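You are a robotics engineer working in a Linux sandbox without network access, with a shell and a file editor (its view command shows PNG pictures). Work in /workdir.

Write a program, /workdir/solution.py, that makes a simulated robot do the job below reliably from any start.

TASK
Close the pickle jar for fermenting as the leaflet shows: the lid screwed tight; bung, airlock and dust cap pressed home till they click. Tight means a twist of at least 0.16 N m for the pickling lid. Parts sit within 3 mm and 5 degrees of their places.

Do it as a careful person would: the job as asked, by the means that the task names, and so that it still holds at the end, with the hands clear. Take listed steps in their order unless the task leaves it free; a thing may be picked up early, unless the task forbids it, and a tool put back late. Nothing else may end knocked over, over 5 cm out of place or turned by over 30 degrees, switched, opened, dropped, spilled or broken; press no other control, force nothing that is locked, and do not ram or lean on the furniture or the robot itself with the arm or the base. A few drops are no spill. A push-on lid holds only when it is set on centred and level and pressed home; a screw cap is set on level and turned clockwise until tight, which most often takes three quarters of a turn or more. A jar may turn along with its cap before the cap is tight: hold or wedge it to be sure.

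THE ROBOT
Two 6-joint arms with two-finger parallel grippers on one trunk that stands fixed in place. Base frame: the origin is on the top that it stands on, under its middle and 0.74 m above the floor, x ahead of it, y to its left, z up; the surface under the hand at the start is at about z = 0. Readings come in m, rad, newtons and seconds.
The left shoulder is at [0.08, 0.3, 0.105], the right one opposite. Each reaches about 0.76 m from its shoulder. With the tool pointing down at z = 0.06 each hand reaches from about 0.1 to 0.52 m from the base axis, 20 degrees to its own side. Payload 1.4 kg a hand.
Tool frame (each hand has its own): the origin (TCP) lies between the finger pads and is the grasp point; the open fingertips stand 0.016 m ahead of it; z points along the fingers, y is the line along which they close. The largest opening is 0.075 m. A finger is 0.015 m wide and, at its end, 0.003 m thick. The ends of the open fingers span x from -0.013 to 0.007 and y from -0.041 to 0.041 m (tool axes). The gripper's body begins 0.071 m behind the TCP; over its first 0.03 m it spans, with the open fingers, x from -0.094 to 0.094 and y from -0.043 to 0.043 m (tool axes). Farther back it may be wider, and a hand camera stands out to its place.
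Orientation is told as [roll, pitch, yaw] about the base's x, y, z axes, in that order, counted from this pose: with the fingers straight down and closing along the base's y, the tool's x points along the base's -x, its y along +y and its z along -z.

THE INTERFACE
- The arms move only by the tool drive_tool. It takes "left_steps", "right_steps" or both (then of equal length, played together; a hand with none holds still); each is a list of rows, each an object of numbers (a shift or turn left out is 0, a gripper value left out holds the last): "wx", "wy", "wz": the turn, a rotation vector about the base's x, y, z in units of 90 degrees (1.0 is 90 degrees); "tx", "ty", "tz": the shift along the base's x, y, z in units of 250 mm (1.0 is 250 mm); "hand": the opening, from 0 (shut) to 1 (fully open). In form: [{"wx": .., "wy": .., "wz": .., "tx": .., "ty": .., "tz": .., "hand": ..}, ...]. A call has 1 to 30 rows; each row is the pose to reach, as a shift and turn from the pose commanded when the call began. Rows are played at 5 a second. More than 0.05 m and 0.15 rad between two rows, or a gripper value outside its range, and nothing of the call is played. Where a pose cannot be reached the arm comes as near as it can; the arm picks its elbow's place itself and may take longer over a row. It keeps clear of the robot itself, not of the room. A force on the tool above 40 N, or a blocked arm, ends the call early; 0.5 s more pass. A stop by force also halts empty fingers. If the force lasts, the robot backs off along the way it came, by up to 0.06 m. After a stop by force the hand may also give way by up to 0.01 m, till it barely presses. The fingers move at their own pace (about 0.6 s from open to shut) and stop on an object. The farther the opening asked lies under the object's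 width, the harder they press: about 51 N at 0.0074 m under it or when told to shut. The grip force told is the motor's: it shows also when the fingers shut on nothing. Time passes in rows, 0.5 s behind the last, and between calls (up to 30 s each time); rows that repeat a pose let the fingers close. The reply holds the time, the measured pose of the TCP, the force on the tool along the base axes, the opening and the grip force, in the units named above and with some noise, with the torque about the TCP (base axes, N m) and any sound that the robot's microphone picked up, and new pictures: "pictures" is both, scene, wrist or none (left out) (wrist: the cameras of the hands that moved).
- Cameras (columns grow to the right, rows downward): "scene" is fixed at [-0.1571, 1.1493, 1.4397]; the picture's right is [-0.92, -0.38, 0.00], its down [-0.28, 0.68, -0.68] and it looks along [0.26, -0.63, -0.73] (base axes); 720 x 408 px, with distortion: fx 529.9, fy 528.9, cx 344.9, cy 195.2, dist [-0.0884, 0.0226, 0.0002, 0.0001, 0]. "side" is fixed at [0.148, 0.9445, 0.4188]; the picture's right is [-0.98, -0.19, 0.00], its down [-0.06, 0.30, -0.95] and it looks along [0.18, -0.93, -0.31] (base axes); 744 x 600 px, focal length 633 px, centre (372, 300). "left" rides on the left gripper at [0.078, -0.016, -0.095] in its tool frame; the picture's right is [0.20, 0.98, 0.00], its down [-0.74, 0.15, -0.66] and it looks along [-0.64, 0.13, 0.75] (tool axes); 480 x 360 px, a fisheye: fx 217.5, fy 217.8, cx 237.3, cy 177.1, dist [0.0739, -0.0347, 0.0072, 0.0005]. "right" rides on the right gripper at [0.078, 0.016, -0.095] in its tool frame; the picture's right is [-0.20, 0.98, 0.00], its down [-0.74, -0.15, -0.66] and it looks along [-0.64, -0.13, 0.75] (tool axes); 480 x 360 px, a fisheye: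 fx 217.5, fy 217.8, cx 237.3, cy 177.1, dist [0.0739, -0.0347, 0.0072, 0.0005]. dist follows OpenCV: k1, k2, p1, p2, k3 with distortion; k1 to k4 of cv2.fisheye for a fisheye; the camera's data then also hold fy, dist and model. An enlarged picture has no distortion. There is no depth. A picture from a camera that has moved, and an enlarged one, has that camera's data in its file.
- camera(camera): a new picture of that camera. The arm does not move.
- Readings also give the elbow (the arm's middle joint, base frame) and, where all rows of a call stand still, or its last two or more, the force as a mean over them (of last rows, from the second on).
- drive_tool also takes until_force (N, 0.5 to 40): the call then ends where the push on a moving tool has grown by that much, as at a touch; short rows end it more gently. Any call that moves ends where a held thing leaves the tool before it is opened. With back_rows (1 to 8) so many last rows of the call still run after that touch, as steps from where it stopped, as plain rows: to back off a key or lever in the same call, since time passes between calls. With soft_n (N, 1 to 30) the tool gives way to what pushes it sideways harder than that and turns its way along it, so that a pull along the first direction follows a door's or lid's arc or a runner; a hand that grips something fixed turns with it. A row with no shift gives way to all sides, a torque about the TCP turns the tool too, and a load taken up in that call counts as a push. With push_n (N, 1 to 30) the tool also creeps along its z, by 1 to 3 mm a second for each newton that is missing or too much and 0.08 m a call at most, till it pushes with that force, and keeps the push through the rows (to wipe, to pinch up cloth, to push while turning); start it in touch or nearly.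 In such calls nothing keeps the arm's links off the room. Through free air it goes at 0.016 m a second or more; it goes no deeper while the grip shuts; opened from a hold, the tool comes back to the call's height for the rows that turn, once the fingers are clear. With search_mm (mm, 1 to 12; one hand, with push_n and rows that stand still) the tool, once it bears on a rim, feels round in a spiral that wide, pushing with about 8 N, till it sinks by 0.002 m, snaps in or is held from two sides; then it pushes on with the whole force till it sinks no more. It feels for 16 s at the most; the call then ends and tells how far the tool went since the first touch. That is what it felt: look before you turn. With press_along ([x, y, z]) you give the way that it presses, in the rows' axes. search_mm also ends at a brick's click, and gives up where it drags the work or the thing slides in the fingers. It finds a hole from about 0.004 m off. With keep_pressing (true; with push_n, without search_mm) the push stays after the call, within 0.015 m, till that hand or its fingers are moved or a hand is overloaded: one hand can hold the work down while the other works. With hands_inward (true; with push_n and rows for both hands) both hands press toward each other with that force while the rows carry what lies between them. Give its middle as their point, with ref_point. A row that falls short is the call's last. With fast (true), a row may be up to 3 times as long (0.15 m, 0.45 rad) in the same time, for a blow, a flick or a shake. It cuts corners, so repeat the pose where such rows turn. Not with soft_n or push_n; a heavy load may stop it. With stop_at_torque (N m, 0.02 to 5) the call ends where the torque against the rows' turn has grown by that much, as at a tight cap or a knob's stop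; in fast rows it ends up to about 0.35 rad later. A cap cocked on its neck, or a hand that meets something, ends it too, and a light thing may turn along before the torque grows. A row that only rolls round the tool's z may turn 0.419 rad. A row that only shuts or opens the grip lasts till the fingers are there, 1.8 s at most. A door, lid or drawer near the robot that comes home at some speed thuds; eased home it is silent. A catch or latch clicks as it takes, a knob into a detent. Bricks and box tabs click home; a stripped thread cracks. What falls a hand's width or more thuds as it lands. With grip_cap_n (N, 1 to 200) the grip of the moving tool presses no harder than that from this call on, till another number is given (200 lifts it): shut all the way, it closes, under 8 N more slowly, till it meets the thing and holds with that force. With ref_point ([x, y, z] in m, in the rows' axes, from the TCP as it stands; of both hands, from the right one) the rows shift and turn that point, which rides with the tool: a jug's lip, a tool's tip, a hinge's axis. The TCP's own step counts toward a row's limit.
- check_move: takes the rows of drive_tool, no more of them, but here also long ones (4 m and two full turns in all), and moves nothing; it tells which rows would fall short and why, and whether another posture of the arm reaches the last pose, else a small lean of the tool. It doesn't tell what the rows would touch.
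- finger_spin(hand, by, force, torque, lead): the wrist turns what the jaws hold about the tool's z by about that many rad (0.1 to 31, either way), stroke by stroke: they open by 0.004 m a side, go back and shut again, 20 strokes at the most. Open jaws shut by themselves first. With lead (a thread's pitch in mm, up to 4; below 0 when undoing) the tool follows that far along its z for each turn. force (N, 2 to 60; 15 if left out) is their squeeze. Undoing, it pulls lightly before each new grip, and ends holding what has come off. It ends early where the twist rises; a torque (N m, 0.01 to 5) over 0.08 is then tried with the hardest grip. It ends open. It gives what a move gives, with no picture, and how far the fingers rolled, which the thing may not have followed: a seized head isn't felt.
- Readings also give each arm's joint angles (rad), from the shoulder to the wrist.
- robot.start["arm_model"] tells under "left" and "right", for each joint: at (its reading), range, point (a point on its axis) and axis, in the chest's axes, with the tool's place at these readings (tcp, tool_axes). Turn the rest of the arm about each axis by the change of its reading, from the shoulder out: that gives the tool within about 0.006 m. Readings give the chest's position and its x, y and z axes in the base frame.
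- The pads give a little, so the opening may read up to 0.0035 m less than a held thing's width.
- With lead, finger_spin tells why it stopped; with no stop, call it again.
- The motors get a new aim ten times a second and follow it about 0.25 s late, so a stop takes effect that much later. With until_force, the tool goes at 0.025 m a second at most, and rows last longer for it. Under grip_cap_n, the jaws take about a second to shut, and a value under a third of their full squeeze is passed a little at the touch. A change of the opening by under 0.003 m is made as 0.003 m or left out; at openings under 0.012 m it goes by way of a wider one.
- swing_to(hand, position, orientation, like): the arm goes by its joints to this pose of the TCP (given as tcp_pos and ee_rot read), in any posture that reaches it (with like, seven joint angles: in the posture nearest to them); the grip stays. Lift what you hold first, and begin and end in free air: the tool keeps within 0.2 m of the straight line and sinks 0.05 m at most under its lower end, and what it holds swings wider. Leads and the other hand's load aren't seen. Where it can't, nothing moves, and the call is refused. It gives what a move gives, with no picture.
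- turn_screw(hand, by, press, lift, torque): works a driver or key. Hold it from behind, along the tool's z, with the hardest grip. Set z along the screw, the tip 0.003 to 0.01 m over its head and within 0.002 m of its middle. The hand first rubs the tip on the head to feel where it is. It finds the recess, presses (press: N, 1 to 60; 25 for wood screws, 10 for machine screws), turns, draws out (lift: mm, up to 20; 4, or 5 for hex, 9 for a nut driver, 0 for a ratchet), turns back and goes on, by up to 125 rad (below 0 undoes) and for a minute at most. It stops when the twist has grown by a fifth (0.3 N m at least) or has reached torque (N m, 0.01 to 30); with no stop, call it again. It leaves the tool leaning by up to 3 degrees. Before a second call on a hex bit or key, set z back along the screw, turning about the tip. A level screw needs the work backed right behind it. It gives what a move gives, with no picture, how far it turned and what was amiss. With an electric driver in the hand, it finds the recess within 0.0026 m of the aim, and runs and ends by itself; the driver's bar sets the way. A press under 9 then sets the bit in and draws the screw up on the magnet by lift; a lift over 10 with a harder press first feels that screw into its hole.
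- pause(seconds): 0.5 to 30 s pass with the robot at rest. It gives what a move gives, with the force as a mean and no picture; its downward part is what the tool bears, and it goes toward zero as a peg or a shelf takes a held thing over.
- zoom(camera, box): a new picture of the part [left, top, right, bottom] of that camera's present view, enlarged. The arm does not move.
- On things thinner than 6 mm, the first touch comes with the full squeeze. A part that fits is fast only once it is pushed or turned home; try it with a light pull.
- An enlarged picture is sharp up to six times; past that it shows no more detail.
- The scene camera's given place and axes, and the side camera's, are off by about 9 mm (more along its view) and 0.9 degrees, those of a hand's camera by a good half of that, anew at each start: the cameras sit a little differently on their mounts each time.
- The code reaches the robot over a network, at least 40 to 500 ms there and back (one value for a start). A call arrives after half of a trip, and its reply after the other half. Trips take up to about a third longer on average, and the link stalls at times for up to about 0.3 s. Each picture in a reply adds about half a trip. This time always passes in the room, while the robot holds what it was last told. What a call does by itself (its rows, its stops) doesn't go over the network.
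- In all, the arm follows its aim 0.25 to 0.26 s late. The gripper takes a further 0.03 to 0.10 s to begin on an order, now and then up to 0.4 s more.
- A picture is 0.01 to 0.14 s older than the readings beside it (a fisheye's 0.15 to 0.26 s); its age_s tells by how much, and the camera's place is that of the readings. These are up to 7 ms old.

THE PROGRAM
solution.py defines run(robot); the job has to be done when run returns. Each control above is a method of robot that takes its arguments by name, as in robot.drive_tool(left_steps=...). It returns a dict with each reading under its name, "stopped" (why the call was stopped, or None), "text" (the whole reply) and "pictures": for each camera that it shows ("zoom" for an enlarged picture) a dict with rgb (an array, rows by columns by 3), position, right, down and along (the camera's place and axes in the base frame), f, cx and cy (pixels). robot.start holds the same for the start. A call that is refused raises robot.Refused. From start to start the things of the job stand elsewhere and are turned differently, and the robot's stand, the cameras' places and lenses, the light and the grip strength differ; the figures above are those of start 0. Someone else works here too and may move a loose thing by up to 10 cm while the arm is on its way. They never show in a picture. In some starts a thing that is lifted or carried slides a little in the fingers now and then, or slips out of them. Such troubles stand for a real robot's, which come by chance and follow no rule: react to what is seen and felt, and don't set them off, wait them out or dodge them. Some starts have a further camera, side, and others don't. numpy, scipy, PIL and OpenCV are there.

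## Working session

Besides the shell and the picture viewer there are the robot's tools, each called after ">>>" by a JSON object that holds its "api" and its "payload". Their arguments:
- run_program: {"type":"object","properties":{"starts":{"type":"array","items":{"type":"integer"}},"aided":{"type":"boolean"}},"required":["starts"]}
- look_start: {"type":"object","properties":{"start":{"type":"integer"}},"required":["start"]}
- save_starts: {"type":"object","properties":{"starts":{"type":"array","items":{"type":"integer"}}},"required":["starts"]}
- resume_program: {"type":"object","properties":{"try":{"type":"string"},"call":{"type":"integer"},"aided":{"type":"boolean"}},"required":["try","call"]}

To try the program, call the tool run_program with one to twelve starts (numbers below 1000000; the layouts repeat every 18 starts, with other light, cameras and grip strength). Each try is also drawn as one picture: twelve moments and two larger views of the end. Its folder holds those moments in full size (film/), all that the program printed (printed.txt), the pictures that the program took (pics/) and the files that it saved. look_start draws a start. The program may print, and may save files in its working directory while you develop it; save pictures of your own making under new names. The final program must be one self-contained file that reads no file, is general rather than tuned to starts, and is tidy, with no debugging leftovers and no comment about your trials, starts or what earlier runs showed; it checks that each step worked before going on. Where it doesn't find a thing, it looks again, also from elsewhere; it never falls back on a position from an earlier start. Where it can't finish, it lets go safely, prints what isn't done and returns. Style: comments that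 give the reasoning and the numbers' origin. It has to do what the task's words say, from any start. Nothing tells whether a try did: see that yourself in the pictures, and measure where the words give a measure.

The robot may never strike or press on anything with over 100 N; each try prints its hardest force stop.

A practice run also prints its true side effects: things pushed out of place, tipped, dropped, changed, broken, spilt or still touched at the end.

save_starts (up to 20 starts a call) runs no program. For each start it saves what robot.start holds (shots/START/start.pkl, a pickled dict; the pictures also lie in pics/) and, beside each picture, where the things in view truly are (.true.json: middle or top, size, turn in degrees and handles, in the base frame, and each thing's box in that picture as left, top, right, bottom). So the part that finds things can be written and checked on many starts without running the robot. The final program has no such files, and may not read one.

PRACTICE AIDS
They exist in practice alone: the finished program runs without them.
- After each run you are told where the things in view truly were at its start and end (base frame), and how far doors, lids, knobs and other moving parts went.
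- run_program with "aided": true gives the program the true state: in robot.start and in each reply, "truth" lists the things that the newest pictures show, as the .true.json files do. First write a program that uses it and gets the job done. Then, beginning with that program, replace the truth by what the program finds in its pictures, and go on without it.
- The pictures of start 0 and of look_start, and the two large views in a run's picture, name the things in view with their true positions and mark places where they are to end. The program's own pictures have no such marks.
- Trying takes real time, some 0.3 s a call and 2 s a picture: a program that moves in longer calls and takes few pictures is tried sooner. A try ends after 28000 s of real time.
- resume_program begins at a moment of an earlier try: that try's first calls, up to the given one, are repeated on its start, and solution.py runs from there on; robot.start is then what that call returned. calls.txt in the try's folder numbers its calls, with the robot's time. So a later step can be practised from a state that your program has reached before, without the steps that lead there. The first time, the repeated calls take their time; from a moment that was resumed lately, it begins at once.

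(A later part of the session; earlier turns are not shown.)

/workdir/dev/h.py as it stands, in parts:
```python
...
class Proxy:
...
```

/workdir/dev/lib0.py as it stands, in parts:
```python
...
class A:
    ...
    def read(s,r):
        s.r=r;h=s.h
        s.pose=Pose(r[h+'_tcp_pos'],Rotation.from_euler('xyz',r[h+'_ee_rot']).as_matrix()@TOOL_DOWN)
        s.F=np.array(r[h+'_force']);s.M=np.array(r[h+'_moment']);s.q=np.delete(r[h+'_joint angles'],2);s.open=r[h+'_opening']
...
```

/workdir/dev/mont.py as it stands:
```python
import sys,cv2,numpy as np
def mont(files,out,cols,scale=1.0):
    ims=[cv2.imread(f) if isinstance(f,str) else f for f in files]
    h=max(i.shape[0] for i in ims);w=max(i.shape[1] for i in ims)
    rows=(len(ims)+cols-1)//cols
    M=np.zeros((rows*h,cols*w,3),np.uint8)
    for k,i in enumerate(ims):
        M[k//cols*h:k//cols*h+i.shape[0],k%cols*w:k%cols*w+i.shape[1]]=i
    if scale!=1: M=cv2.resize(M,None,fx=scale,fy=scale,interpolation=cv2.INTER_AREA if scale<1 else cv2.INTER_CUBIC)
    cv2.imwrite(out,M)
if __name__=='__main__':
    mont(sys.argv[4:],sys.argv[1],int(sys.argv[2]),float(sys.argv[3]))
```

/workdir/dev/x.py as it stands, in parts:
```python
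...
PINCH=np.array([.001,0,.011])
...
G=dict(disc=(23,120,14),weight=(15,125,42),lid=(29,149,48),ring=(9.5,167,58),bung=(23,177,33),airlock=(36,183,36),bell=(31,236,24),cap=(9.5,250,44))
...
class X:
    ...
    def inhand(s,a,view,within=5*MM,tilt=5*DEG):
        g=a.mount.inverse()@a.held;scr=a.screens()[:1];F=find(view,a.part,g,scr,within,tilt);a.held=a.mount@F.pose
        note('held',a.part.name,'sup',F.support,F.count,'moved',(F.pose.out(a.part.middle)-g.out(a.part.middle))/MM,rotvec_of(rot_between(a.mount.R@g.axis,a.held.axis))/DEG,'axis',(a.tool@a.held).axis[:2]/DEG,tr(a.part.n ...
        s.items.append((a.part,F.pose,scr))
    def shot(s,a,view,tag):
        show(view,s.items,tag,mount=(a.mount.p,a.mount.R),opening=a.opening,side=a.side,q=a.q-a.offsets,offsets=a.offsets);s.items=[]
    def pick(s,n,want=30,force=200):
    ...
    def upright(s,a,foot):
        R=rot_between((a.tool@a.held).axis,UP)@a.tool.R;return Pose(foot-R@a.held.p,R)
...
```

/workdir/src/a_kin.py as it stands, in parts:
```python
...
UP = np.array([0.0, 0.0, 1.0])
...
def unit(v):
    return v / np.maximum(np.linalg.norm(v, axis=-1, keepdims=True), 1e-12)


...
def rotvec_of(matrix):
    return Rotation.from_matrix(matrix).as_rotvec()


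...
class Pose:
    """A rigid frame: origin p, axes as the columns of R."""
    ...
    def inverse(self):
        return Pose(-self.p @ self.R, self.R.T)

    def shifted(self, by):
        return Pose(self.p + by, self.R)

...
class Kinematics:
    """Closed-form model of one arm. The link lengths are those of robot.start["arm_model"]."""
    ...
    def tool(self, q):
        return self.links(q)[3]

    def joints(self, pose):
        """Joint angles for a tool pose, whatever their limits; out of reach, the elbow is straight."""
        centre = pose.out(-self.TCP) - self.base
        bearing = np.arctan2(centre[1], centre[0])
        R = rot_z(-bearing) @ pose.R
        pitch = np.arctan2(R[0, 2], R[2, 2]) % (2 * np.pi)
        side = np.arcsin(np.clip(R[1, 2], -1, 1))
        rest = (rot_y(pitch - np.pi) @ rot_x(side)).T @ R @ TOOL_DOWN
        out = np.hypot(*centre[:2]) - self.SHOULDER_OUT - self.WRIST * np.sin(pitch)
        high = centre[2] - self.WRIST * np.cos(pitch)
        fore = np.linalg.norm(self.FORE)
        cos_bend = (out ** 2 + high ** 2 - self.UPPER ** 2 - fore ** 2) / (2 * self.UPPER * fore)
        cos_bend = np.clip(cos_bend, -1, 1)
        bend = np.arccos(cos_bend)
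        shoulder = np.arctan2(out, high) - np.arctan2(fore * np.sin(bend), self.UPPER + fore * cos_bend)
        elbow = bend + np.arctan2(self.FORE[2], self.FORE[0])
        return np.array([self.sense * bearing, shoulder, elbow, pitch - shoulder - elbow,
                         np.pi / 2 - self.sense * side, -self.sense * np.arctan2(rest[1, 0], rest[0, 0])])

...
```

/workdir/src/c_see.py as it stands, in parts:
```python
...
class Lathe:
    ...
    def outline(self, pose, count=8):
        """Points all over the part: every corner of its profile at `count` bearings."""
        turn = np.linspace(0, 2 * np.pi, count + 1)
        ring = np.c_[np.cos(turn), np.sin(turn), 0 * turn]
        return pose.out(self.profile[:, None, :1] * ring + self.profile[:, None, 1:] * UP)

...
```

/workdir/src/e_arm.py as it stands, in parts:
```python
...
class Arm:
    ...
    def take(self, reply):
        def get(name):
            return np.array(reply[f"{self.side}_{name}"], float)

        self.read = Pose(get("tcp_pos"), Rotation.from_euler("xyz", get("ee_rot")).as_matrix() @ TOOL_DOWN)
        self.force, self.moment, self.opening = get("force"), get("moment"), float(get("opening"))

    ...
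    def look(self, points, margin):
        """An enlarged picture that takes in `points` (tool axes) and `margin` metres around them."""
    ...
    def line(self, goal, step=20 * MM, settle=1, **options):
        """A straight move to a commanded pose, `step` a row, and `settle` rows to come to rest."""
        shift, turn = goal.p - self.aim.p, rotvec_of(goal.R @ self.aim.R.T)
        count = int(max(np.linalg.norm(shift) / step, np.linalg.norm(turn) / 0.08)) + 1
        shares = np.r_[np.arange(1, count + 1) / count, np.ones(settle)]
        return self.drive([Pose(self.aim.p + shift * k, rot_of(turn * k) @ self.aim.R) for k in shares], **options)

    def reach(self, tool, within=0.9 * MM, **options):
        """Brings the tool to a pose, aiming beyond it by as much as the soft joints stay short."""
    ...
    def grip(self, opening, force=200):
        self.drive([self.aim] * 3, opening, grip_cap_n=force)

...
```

View /workdir/dev/m1.png

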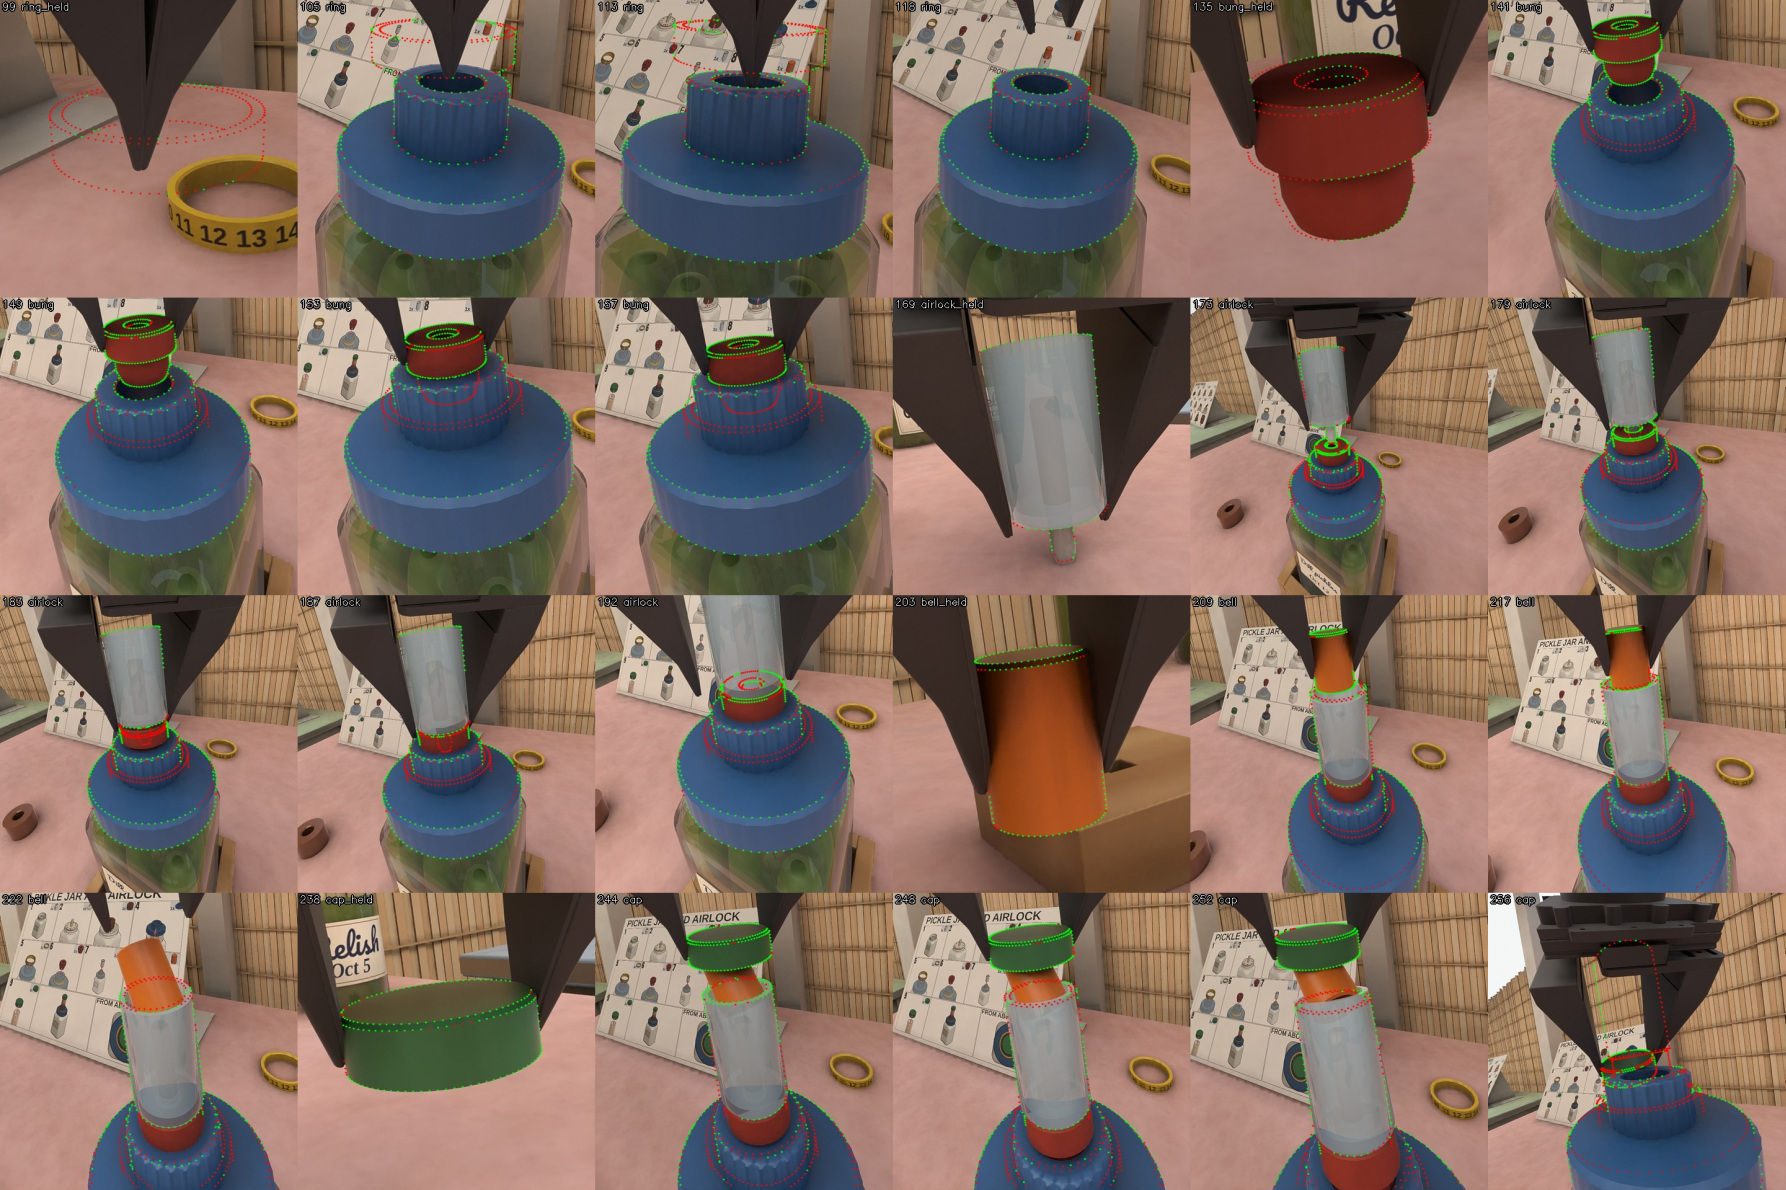

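```bash
cd /workdir; awk '/^156 /,/^158 /' runs/010_start5/texts.txt | grep -v -E "^left|^chest" | cut -c1-200; python3 - <<'EOF'
s=open('src/a_kin.py').read()
s=s.replace('''    def joints(self, pose):''','''    def jacobian(self, q, point):
        """How a point of the tool (tool axes) moves with each joint."""
        here = self.tool(q).out(point)
        return np.column_stack([(self.tool(q + 1e-5 * e).out(point) - here) / 1e-5 for e in np.eye(6)])

    def joints(self, pose):''')
open('src/a_kin.py','w').write(s)
EOF
cat > solution.py <<'EOF'
exec(open('/workdir/dev/x.py').read())
def run(robot):
    robot=Proxy(robot);s=X(robot);n='lid';L=PARTS[n];G['lid']=(31,149,48)
    a=s.pick(n,35);a.reach(s.upright(a,(a.tool@a.held).p*[1,1,0]+.003*UP));a.line(a.aim.shifted(-UP*.012),step=.002,until_force=5)
    k=a.kinematics;q0=k.joints(a.aim);C=np.array([1/70,1/70,1/70,.1,.1,.1]);rec=[]
    out=unit((a.tool.p-k.base)*[1,1,0]);side=np.cross(UP,out)
    for F in (0*UP,-8*UP,-16*UP,-24*UP,-24*UP+4*out,-24*UP-4*out,-24*UP+4*side,-24*UP-4*side,-16*UP,-8*UP,0*UP):
        q=q0+C*(k.jacobian(q0,PINCH).T@F);a.line(k.tool(q),step=.003)
        r=robot.pause(seconds=.6);a.take(r);view=a.look(L.outline(a.held).reshape(-1,3),.01);s.inhand(a,view);s.shot(a,view,'press')
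        rec.append((q,k.joints(a.read),np.array(r[a.side+'_mean force']),a.moment,a.held.p,a.held.R,F))
    pickle.dump((a.side,rec),open('rec.pkl','wb'));a.grip(.07)
EOF
```

```text
156 t: 198.9
right_tcp_pos: [0.3518, -0.0264, 0.1978]
right_ee_rot: [-0.009, -0.644, 0.777]
right_force: [-9.1, -8.9, 26.2]
right_mean force: [-8.54, -7.39, 23.9]
right_moment: [-0.1, 0.02, 0.05]
right_opening: 0.0315
right_grip_force: 51.6
right_joint angles: [0.752, 0.089, 0.0, 1.531, 0.88, 1.564, -0.019]
right_elbow: [0.092, -0.2701, 0.3682]
right joints allow a turn about the tool's z of: [2.094, -2.094]
heard: snap
158 t: 201.1
```

>>> {"api": "run_program", "payload": {"starts": [0,4,5,10], "aided": true}}

```text
start 0: the program ran to its end; ended at 118 s after 59 calls; force stops 7, the hardest at 46 N; side effects: pj lid is still touched; picture: runs/011_start0/film.png
truly, at the start (base frame, m): pressing disc middle [0.39, 0.095, 0.02], turned -143.0 degrees; stoneware weight middle [0.457, 0.36, 0.014], turned -89.0 degrees; day ring middle [0.261, 0.198, 0.006], turned 167.0 degrees; airlock bell middle [0.259, -0.182, 0.017], turned -38.0 degrees; pickling lid middle [0.168, 0.085, 0.021], turned -165.0 degrees; rubber bung middle [0.533, -0.233, 0.013], turned -75.0 degrees; airlock middle [0.225, -0.331, 0.038], turned 50.0 degrees; dust cap middle [0.323, -0.414, 0.007], turned 67.0 degrees; airlock block middle [0.39, -0.29, 0.014], turned -90.0 degrees; pickle jar middle [0.35, -0.07, 0.086], turned -90.0 degrees; pickling leaflet middle [0.66, 0.245, 0.133], turned -92.0 degrees; canning jar middle [0.7, -0.49, 0.059], turned -76.0 degrees; canning jar middle [0.67, -0.6, 0.059], turned -101.0 degrees
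truly, at the end (base frame, m): pressing disc middle [0.39, 0.095, 0.02], turned -143.0 degrees; stoneware weight middle [0.457, 0.36, 0.014], turned -89.0 degrees; day ring middle [0.261, 0.198, 0.006], turned 167.0 degrees; airlock bell middle [0.259, -0.182, 0.017], turned -38.0 degrees; pickling lid middle [0.174, 0.089, 0.021], turned -166.0 degrees; rubber bung middle [0.533, -0.233, 0.013], turned -75.0 degrees; airlock middle [0.225, -0.331, 0.038], turned 50.0 degrees; dust cap middle [0.323, -0.414, 0.007], turned 67.0 degrees; pickle jar middle [0.35, -0.07, 0.086], turned -90.0 degrees; airlock block middle [0.39, -0.29, 0.014], turned -90.0 degrees; pickling leaflet middle [0.66, 0.245, 0.133], turned -92.0 degrees

start 4: the program ran to its end; ended at 132 s after 61 calls; force stops 7, the hardest at 43 N; side effects: pj lid is still touched; picture: runs/011_start4/film.png
truly, at the start (base frame, m): pressing disc middle [0.407, 0.252, 0.02], turned -14.0 degrees; stoneware weight middle [0.157, 0.041, 0.014], turned 141.0 degrees; day ring middle [0.337, 0.373, 0.006], turned -106.0 degrees; airlock bell middle [0.454, -0.14, 0.017], turned 133.0 degrees; pickling lid middle [0.49, 0.127, 0.021], turned 107.0 degrees; rubber bung middle [0.288, 0.083, 0.013], turned 41.0 degrees; airlock middle [0.323, -0.452, 0.038], turned -153.0 degrees; dust cap middle [0.338, -0.383, 0.007], turned -2.0 degrees; airlock block middle [0.44, -0.24, 0.014], turned -90.0 degrees; pickle jar middle [0.4, -0.02, 0.086], turned -90.0 degrees; pickling leaflet middle [0.694, 0.271, 0.133], turned -91.0 degrees; canning jar middle [0.75, -0.44, 0.059], turned -76.0 degrees; canning jar middle [0.72, -0.55, 0.059], turned -101.0 degrees
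truly, at the end (base frame, m): pressing disc middle [0.407, 0.252, 0.02], turned -14.0 degrees; stoneware weight middle [0.157, 0.041, 0.014], turned 141.0 degrees; day ring middle [0.337, 0.373, 0.006], turned -106.0 degrees; airlock bell middle [0.454, -0.14, 0.017], turned 133.0 degrees; pickling lid middle [0.499, 0.125, 0.021], turned 111.0 degrees; rubber bung middle [0.288, 0.083, 0.013], turned 41.0 degrees; airlock middle [0.323, -0.452, 0.038], turned -153.0 degrees; dust cap middle [0.338, -0.383, 0.007], turned -2.0 degrees; pickle jar middle [0.4, -0.02, 0.086], turned -90.0 degrees; pickling leaflet middle [0.694, 0.271, 0.133], turned -91.0 degrees; airlock block middle [0.44, -0.24, 0.014], turned -90.0 degrees

start 5: the program ran to its end; ended at 68 s after 56 calls; force stops 0; side effects: none; picture: runs/011_start5/film.png
truly, at the start (base frame, m): pressing disc middle [0.221, 0.081, 0.02], turned -86.0 degrees; stoneware weight middle [0.311, 0.211, 0.014], turned -37.0 degrees; day ring middle [0.542, -0.036, 0.006], turned 164.0 degrees; airlock bell middle [0.319, -0.175, 0.017], turned 91.0 degrees; pickling lid middle [0.327, 0.375, 0.021], turned -76.0 degrees; rubber bung middle [0.494, -0.36, 0.013], turned -32.0 degrees; airlock middle [0.272, -0.336, 0.038], turned 146.0 degrees; dust cap middle [0.348, -0.417, 0.007], turned -170.0 degrees; airlock block middle [0.39, -0.24, 0.014], turned -90.0 degrees; pickling leaflet middle [0.628, 0.302, 0.133], turned -89.0 degrees; pickle jar middle [0.35, -0.02, 0.086], turned -90.0 degrees; canning jar middle [0.7, -0.44, 0.059], turned -76.0 degrees; canning jar middle [0.67, -0.55, 0.059], turned -101.0 degrees
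truly, at the end (base frame, m): pressing disc middle [0.221, 0.081, 0.02], turned -86.0 degrees; stoneware weight middle [0.311, 0.211, 0.014], turned -37.0 degrees; day ring middle [0.542, -0.036, 0.006], turned 164.0 degrees; airlock bell middle [0.319, -0.175, 0.017], turned 91.0 degrees; pickling lid middle [0.341, 0.4, 0.021], turned -79.0 degrees; rubber bung middle [0.494, -0.36, 0.013], turned -32.0 degrees; airlock middle [0.272, -0.336, 0.038], turned 146.0 degrees; dust cap middle [0.348, -0.417, 0.007], turned -170.0 degrees; airlock block middle [0.39, -0.24, 0.014], turned -90.0 degrees; pickling leaflet middle [0.628, 0.302, 0.133], turned -89.0 degrees; pickle jar middle [0.35, -0.02, 0.086], turned -90.0 degrees; canning jar middle [0.67, -0.55, 0.059], turned -101.0 degrees

start 10: the program ran to its end; ended at 106 s after 61 calls; force stops 7, the hardest at 45 N; side effects: pj lid is still touched; picture: runs/011_start10/film.png
truly, at the start (base frame, m): pressing disc middle [0.389, 0.232, 0.02], turned 86.0 degrees; stoneware weight middle [0.477, 0.094, 0.014], turned -65.0 degrees; day ring middle [0.339, 0.096, 0.006], turned -57.0 degrees; airlock bell middle [0.361, -0.23, 0.017], turned -131.0 degrees; pickling lid middle [0.194, 0.04, 0.021], turned 112.0 degrees; rubber bung middle [0.432, -0.146, 0.013], turned 178.0 degrees; airlock middle [0.222, -0.208, 0.038], turned -106.0 degrees; dust cap middle [0.395, -0.393, 0.007], turned 109.0 degrees; airlock block middle [0.44, -0.24, 0.014], turned -90.0 degrees; pickle jar middle [0.4, -0.02, 0.086], turned -90.0 degrees; pickling leaflet middle [0.679, 0.166, 0.133], turned -79.0 degrees; canning jar middle [0.75, -0.44, 0.059], turned -76.0 degrees; canning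 jar middle [0.72, -0.55, 0.059], turned -101.0 degrees
truly, at the end (base frame, m): pressing disc middle [0.389, 0.232, 0.02], turned 86.0 degrees; stoneware weight middle [0.477, 0.094, 0.014], turned -65.0 degrees; day ring middle [0.339, 0.096, 0.006], turned -57.0 degrees; airlock bell middle [0.361, -0.23, 0.017], turned -131.0 degrees; pickling lid middle [0.193, 0.048, 0.021], turned 115.0 degrees; rubber bung middle [0.432, -0.146, 0.013], turned 178.0 degrees; airlock middle [0.222, -0.208, 0.038], turned -106.0 degrees; dust cap middle [0.395, -0.393, 0.007], turned 109.0 degrees; pickle jar middle [0.4, -0.02, 0.086], turned -90.0 degrees; airlock block middle [0.44, -0.24, 0.014], turned -90.0 degrees
```

```bash
cd /workdir; cat > dev/k3.py <<'EOF'
exec(open('/workdir/dev/h.py').read())
np.set_printoptions(precision=2)
M=pickle.load(open('shots/0/start.pkl','rb'))['arm_model']
for f in sorted(glob.glob('runs/011*/rec.pkl')):
    side,rec=pickle.load(open(f,'rb'));k=Kinematics(M[side],[0,0,.105]);T=[];E=[];X=[]
    W0=k.tool(rec[0][1])@Pose(*rec[0][4:6]);out=unit((W0.p-k.base)*[1,1,0]);B=np.array([out,np.cross(UP,out),UP])
    for qa,qr,F,Mo,hp,hR,want in rec:
        t=k.tool(qr);Jv=k.jacobian(qr,np.zeros(3));Jw=np.column_stack([rotvec_of(k.tool(qr+1e-5*e).R@t.R.T)/1e-5 for e in np.eye(6)])
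        tau=-(Jv.T@F+Jw.T@Mo);qt=k.joints(W0@Pose(hp,hR).inverse());T.append(tau);E.append(qa-qr);X.append(qr-qt)
        if 'start4' in f: print(B@want,-B@F,Mo,'tau',tau,'servo',(qa-qr)/DEG,'flex',(qr-qt)/DEG)
    T,E,X=map(np.array,(T,E,X))
    print(f,'kp',np.array([np.polyfit(E[:,j],T[:,j],1)[0] for j in range(6)]),'flex deg/Nm',np.array([np.polyfit(T[:,j],X[:,j]/DEG,1)[0] for j in range(6)]))
EOF
python3 dev/k3.py
```

```text
runs/011_start0/rec.pkl kp [  5.55 -18.83 -23.54  -0.57   1.01   1.52] flex deg/Nm [ 0.07 -0.03  0.09  0.66 -0.44 -6.17]
runs/011_start10/rec.pkl kp [  5.31 -17.47 -30.26  -0.73   0.48   0.81] flex deg/Nm [ 0.09 -0.05  0.01  0.75  2.34 -2.97]
[0. 0. 0.] [0.78 0.09 0.1 ] [-0.01 -0.02  0.03] tau [-0.01 -0.07 -0.25 -0.16 -0.   -0.03] servo [ 0.01  0.07 -0.17  0.1   0.09 -0.  ] flex [-0.  0. -0.  0.  0.  0.]
[ 0.  0. -8.] [  8.26   0.13 -31.75] [ 0.    0.04 -0.04] tau [-0.12 13.25  8.17  1.61 -0.04  0.05] servo [-0.06  2.1   0.79  6.48  0.06  0.23] flex [ 0.04  1.26  0.54  0.19 -0.21 -0.14]
[  0.   0. -16.] [ 1.43  0.35 -9.02] [0.29 0.06 0.01] tau [-0.16  3.8   2.6   0.63 -0.16  0.15] servo [-0.12  5.72  3.15 14.9  -0.21  0.57] flex [ 0.06  1.56 -1.78  0.29 -0.2  -0.35]
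[  0.   0. -24.] [ 0.67 -0.09 -6.9 ] [0.15 0.22 0.03] tau [ 0.07  2.86  2.04  0.51 -0.1   0.03] servo [ 0.    8.34  4.67 24.23 -0.19  0.95] flex [-0.09  2.86 -3.38 -0.25 -0.45 -0.61]
[  4.    -0.03 -24.  ] [ 0.93  0.12 -6.77] [0.17 0.19 0.  ] tau [-0.06  2.87  1.98  0.53 -0.06  0.07] servo [-0.07  7.65  2.75 23.11 -0.17  1.5 ] flex [-0.05  4.49 -5.61  0.11 -0.58 -1.08]
[ -4.     0.03 -24.  ] [-0.4  -0.18 -5.85] [ 0.16  0.13 -0.02] tau [ 0.07  2.6   2.13  0.75 -0.09  0.1 ] servo [-0.04  7.7   4.42 35.64  0.18  1.75] flex [-0.09  5.62 -7.32  0.9  -0.81 -1.27]
[  0.03   4.   -24.  ] [ 0.21  0.12 -6.05] [ 0.12  0.16 -0.04] tau [-0.1   2.69  2.03  0.68  0.01  0.07] servo [-1.17  6.93  3.26 32.66  5.07  1.01] flex [-0.39  6.52 -8.25  0.29 -1.45 -1.64]
[ -0.03  -4.   -24.  ] [-0.21 -0.64 -6.12] [0.12 0.17 0.01] tau [ 0.33  2.76  2.18  0.78 -0.15  0.07] servo [ 1.26  6.5   3.33 33.71 -3.7   2.93] flex [ 0.26  7.25 -9.34  0.72 -0.79 -1.49]
[  0.   0. -16.] [-0.37 -0.27 -6.29] [ 0.09  0.17 -0.01] tau [ 0.13  2.89  2.31  0.84 -0.06  0.04] servo [-0.11  2.65  2.36 27.64  0.68  1.72] flex [  0.16   8.18 -10.8    1.45  -0.77  -1.42]
[ 0.  0. -8.] [ -5.21   0.42 -20.88] [ 0.03 -0.3  -0.1 ] tau [-0.28 10.36  9.41  4.09  0.    0.18] servo [-0.02 -0.2   0.91 14.82  0.88  0.66] flex [ 0.23  6.86 -8.02  3.31 -0.44 -0.65]
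[0. 0. 0.] [-1.73  0.05 -5.39] [-0.12 -0.34 -0.01] tau [-0.03  2.88  2.79  1.36 -0.01  0.02] servo [ 0.11 -0.92  0.32  1.4   0.76 -0.3 ] flex [ 0.19  2.64 -4.63  4.06  0.05  0.08]
runs/011_start4/rec.pkl kp [ 10.46 -19.82 -31.78  -0.74   1.19   0.74] flex deg/Nm [ 0.21 -0.02  0.05  0.86  0.05 -2.52]
runs/011_start5/rec.pkl kp [-72.21  25.51  52.52  -0.83   7.06   6.7 ] flex deg/Nm [-2.05 -1.52  0.22  8.68 -0.56  1.29]
```

```bash
cd /workdir && ls -la . src dev runs | head -120 && wc -l src/*.py dev/*.py && cat solution.py
```

```text
.:
total 36
drwxr-xr-x  8 agent agent 4096 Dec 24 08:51 .
drwxr-xr-x 22 root  root  4096 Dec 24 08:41 ..
drwxr-xr-x  3 agent agent 4096 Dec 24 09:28 dev
drwxr-xr-x  2 agent agent 4096 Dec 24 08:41 pics
drwxr-xr-x 24 agent agent 4096 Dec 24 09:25 runs
drwxr-xr-x 20 agent agent 4096 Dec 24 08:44 shots
-rw-r--r--  1 agent agent  888 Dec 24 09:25 solution.py
drwxr-xr-x  2 agent agent 4096 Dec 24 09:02 src
drwxr-xr-x  3 agent agent 4096 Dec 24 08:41 start0

dev:
total 5920
drwxr-xr-x 3 agent agent    4096 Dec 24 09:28 .
drwxr-xr-x 8 agent agent    4096 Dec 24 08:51 ..
drwxr-xr-x 2 agent agent    4096 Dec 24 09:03 __pycache__
-rw-r--r-- 1 agent agent    1720 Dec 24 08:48 base.py
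-rw-r--r-- 1 agent agent    1544 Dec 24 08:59 bundle.py
-rw-r--r-- 1 agent agent    1782 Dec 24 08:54 col.py
-rw-r--r-- 1 agent agent    1007 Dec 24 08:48 e1.py
-rw-r--r-- 1 agent agent    2191 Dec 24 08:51 e2.py
-rw-r--r-- 1 agent agent     970 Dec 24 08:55 f1.py
-rw-r--r-- 1 agent agent     431 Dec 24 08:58 g1.py
-rw-r--r-- 1 agent agent    2524 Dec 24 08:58 g2.py
-rw-r--r-- 1 agent agent    5143 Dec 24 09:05 h.py
-rw-r--r-- 1 agent agent     581 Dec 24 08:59 j0.py
-rw-r--r-- 1 agent agent    2261 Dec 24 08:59 j1.py
-rw-r--r-- 1 agent agent    1451 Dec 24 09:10 k2.py
-rw-r--r-- 1 agent agent     954 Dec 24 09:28 k3.py
-rw-r--r-- 1 agent agent    2764 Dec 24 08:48 kin.py
-rw-r--r-- 1 agent agent     511 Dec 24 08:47 kin0.py
-rw-r--r-- 1 agent agent     838 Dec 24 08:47 kin1.py
-rw-r--r-- 1 agent agent    6224 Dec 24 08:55 lib0.py
-rw-r--r-- 1 agent agent 3188209 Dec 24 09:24 m1.png
-rw-r--r-- 1 agent agent 2724631 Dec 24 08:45 m2.png
-rw-r--r-- 1 agent agent    1408 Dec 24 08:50 meas.py
-rwxr-xr-x 1 agent agent     101 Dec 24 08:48 mk.sh
-rw-r--r-- 1 agent agent     612 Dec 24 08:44 mont.py
-rw-r--r-- 1 agent agent    1902 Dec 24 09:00 p1.py
-rw-r--r-- 1 agent agent    2950 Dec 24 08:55 prof.py
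-rw-r--r-- 1 agent agent    8825 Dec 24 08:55 res1.pkl
-rw-r--r-- 1 agent agent     409 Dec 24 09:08 t.py
-rw-r--r-- 1 agent agent     676 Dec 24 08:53 v1.py
-rw-r--r-- 1 agent agent     805 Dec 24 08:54 v2.py
-rw-r--r-- 1 agent agent    5056 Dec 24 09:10 x.py

runs:
total 96
drwxr-xr-x 24 agent agent 4096 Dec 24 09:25 .
drwxr-xr-x  8 agent agent 4096 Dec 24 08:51 ..
drwxr-xr-x  4 agent agent 4096 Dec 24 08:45 002_start17
drwxr-xr-x  4 agent agent 4096 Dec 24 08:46 003_start0
drwxr-xr-x  4 agent agent 4096 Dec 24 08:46 003_start7
drwxr-xr-x  4 agent agent 4096 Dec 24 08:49 004_start0
drwxr-xr-x  4 agent agent 4096 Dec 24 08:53 005_start0
drwxr-xr-x  4 agent agent 4096 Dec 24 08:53 005_start4
drwxr-xr-x  4 agent agent 4096 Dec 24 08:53 005_start9
drwxr-xr-x  5 agent agent 4096 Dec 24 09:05 006_start4
drwxr-xr-x  5 agent agent 4096 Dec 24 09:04 006_start5
drwxr-xr-x  5 agent agent 4096 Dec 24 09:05 006_start9
drwxr-xr-x  5 agent agent 4096 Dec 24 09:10 007_start0
drwxr-xr-x  5 agent agent 4096 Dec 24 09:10 007_start4
drwxr-xr-x  5 agent agent 4096 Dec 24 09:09 007_start5
drwxr-xr-x  5 agent agent 4096 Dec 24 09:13 008_start0
drwxr-xr-x  5 agent agent 4096 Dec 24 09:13 008_start4
drwxr-xr-x  5 agent agent 4096 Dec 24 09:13 008_start5
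drwxr-xr-x  5 agent agent 4096 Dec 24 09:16 009_start0
drwxr-xr-x  5 agent agent 4096 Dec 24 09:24 010_start5
drwxr-xr-x  5 agent agent 4096 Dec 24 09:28 011_start0
drwxr-xr-x  5 agent agent 4096 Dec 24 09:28 011_start10
drwxr-xr-x  5 agent agent 4096 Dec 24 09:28 011_start4
drwxr-xr-x  5 agent agent 4096 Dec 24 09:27 011_start5

src:
total 60
drwxr-xr-x 2 agent agent  4096 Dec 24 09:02 .
drwxr-xr-x 8 agent agent  4096 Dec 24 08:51 ..
-rw-r--r-- 1 agent agent  5199 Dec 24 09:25 a_kin.py
-rw-r--r-- 1 agent agent  3044 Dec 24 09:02 b_room.py
-rw-r--r-- 1 agent agent 11057 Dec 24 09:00 c_see.py
-rw-r--r-- 1 agent agent 12929 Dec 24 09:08 d_fit.py
-rw-r--r-- 1 agent agent 11065 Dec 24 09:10 e_arm.py
  147 src/a_kin.py
   63 src/b_room.py
  222 src/c_see.py
  236 src/d_fit.py
  208 src/e_arm.py
   28 dev/base.py
   26 dev/bundle.py
   23 dev/col.py
   19 dev/e1.py
   39 dev/e2.py
   14 dev/f1.py
    9 dev/g1.py
   42 dev/g2.py
   74 dev/h.py
   13 dev/j0.py
   37 dev/j1.py
   25 dev/k2.py
   12 dev/k3.py
   60 dev/kin.py
    8 dev/kin0.py
   20 dev/kin1.py
  100 dev/lib0.py
   24 dev/meas.py
   12 dev/mont.py
   31 dev/p1.py
   37 dev/prof.py
    5 dev/t.py
   14 dev/v1.py
   10 dev/v2.py
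   77 dev/x.py
 1635 total
exec(open('/workdir/dev/x.py').read())
def run(robot):
    robot=Proxy(robot);s=X(robot);n='lid';L=PARTS[n];G['lid']=(31,149,48)
    a=s.pick(n,35);a.reach(s.upright(a,(a.tool@a.held).p*[1,1,0]+.003*UP));a.line(a.aim.shifted(-UP*.012),step=.002,until_force=5)
    k=a.kinematics;q0=k.joints(a.aim);C=np.array([1/70,1/70,1/70,.1,.1,.1]);rec=[]
    out=unit((a.tool.p-k.base)*[1,1,0]);side=np.cross(UP,out)
    for F in (0*UP,-8*UP,-16*UP,-24*UP,-24*UP+4*out,-24*UP-4*out,-24*UP+4*side,-24*UP-4*side,-16*UP,-8*UP,0*UP):
        q=q0+C*(k.jacobian(q0,PINCH).T@F);a.line(k.tool(q),step=.003)
        r=robot.pause(seconds=.6);a.take(r);view=a.look(L.outline(a.held).reshape(-1,3),.01);s.inhand(a,view);s.shot(a,view,'press')
        rec.append((q,k.joints(a.read),np.array(r[a.side+'_mean force']),a.moment,a.held.p,a.held.R,F))
    pickle.dump((a.side,rec),open('rec.pkl','wb'));a.grip(.07)
```

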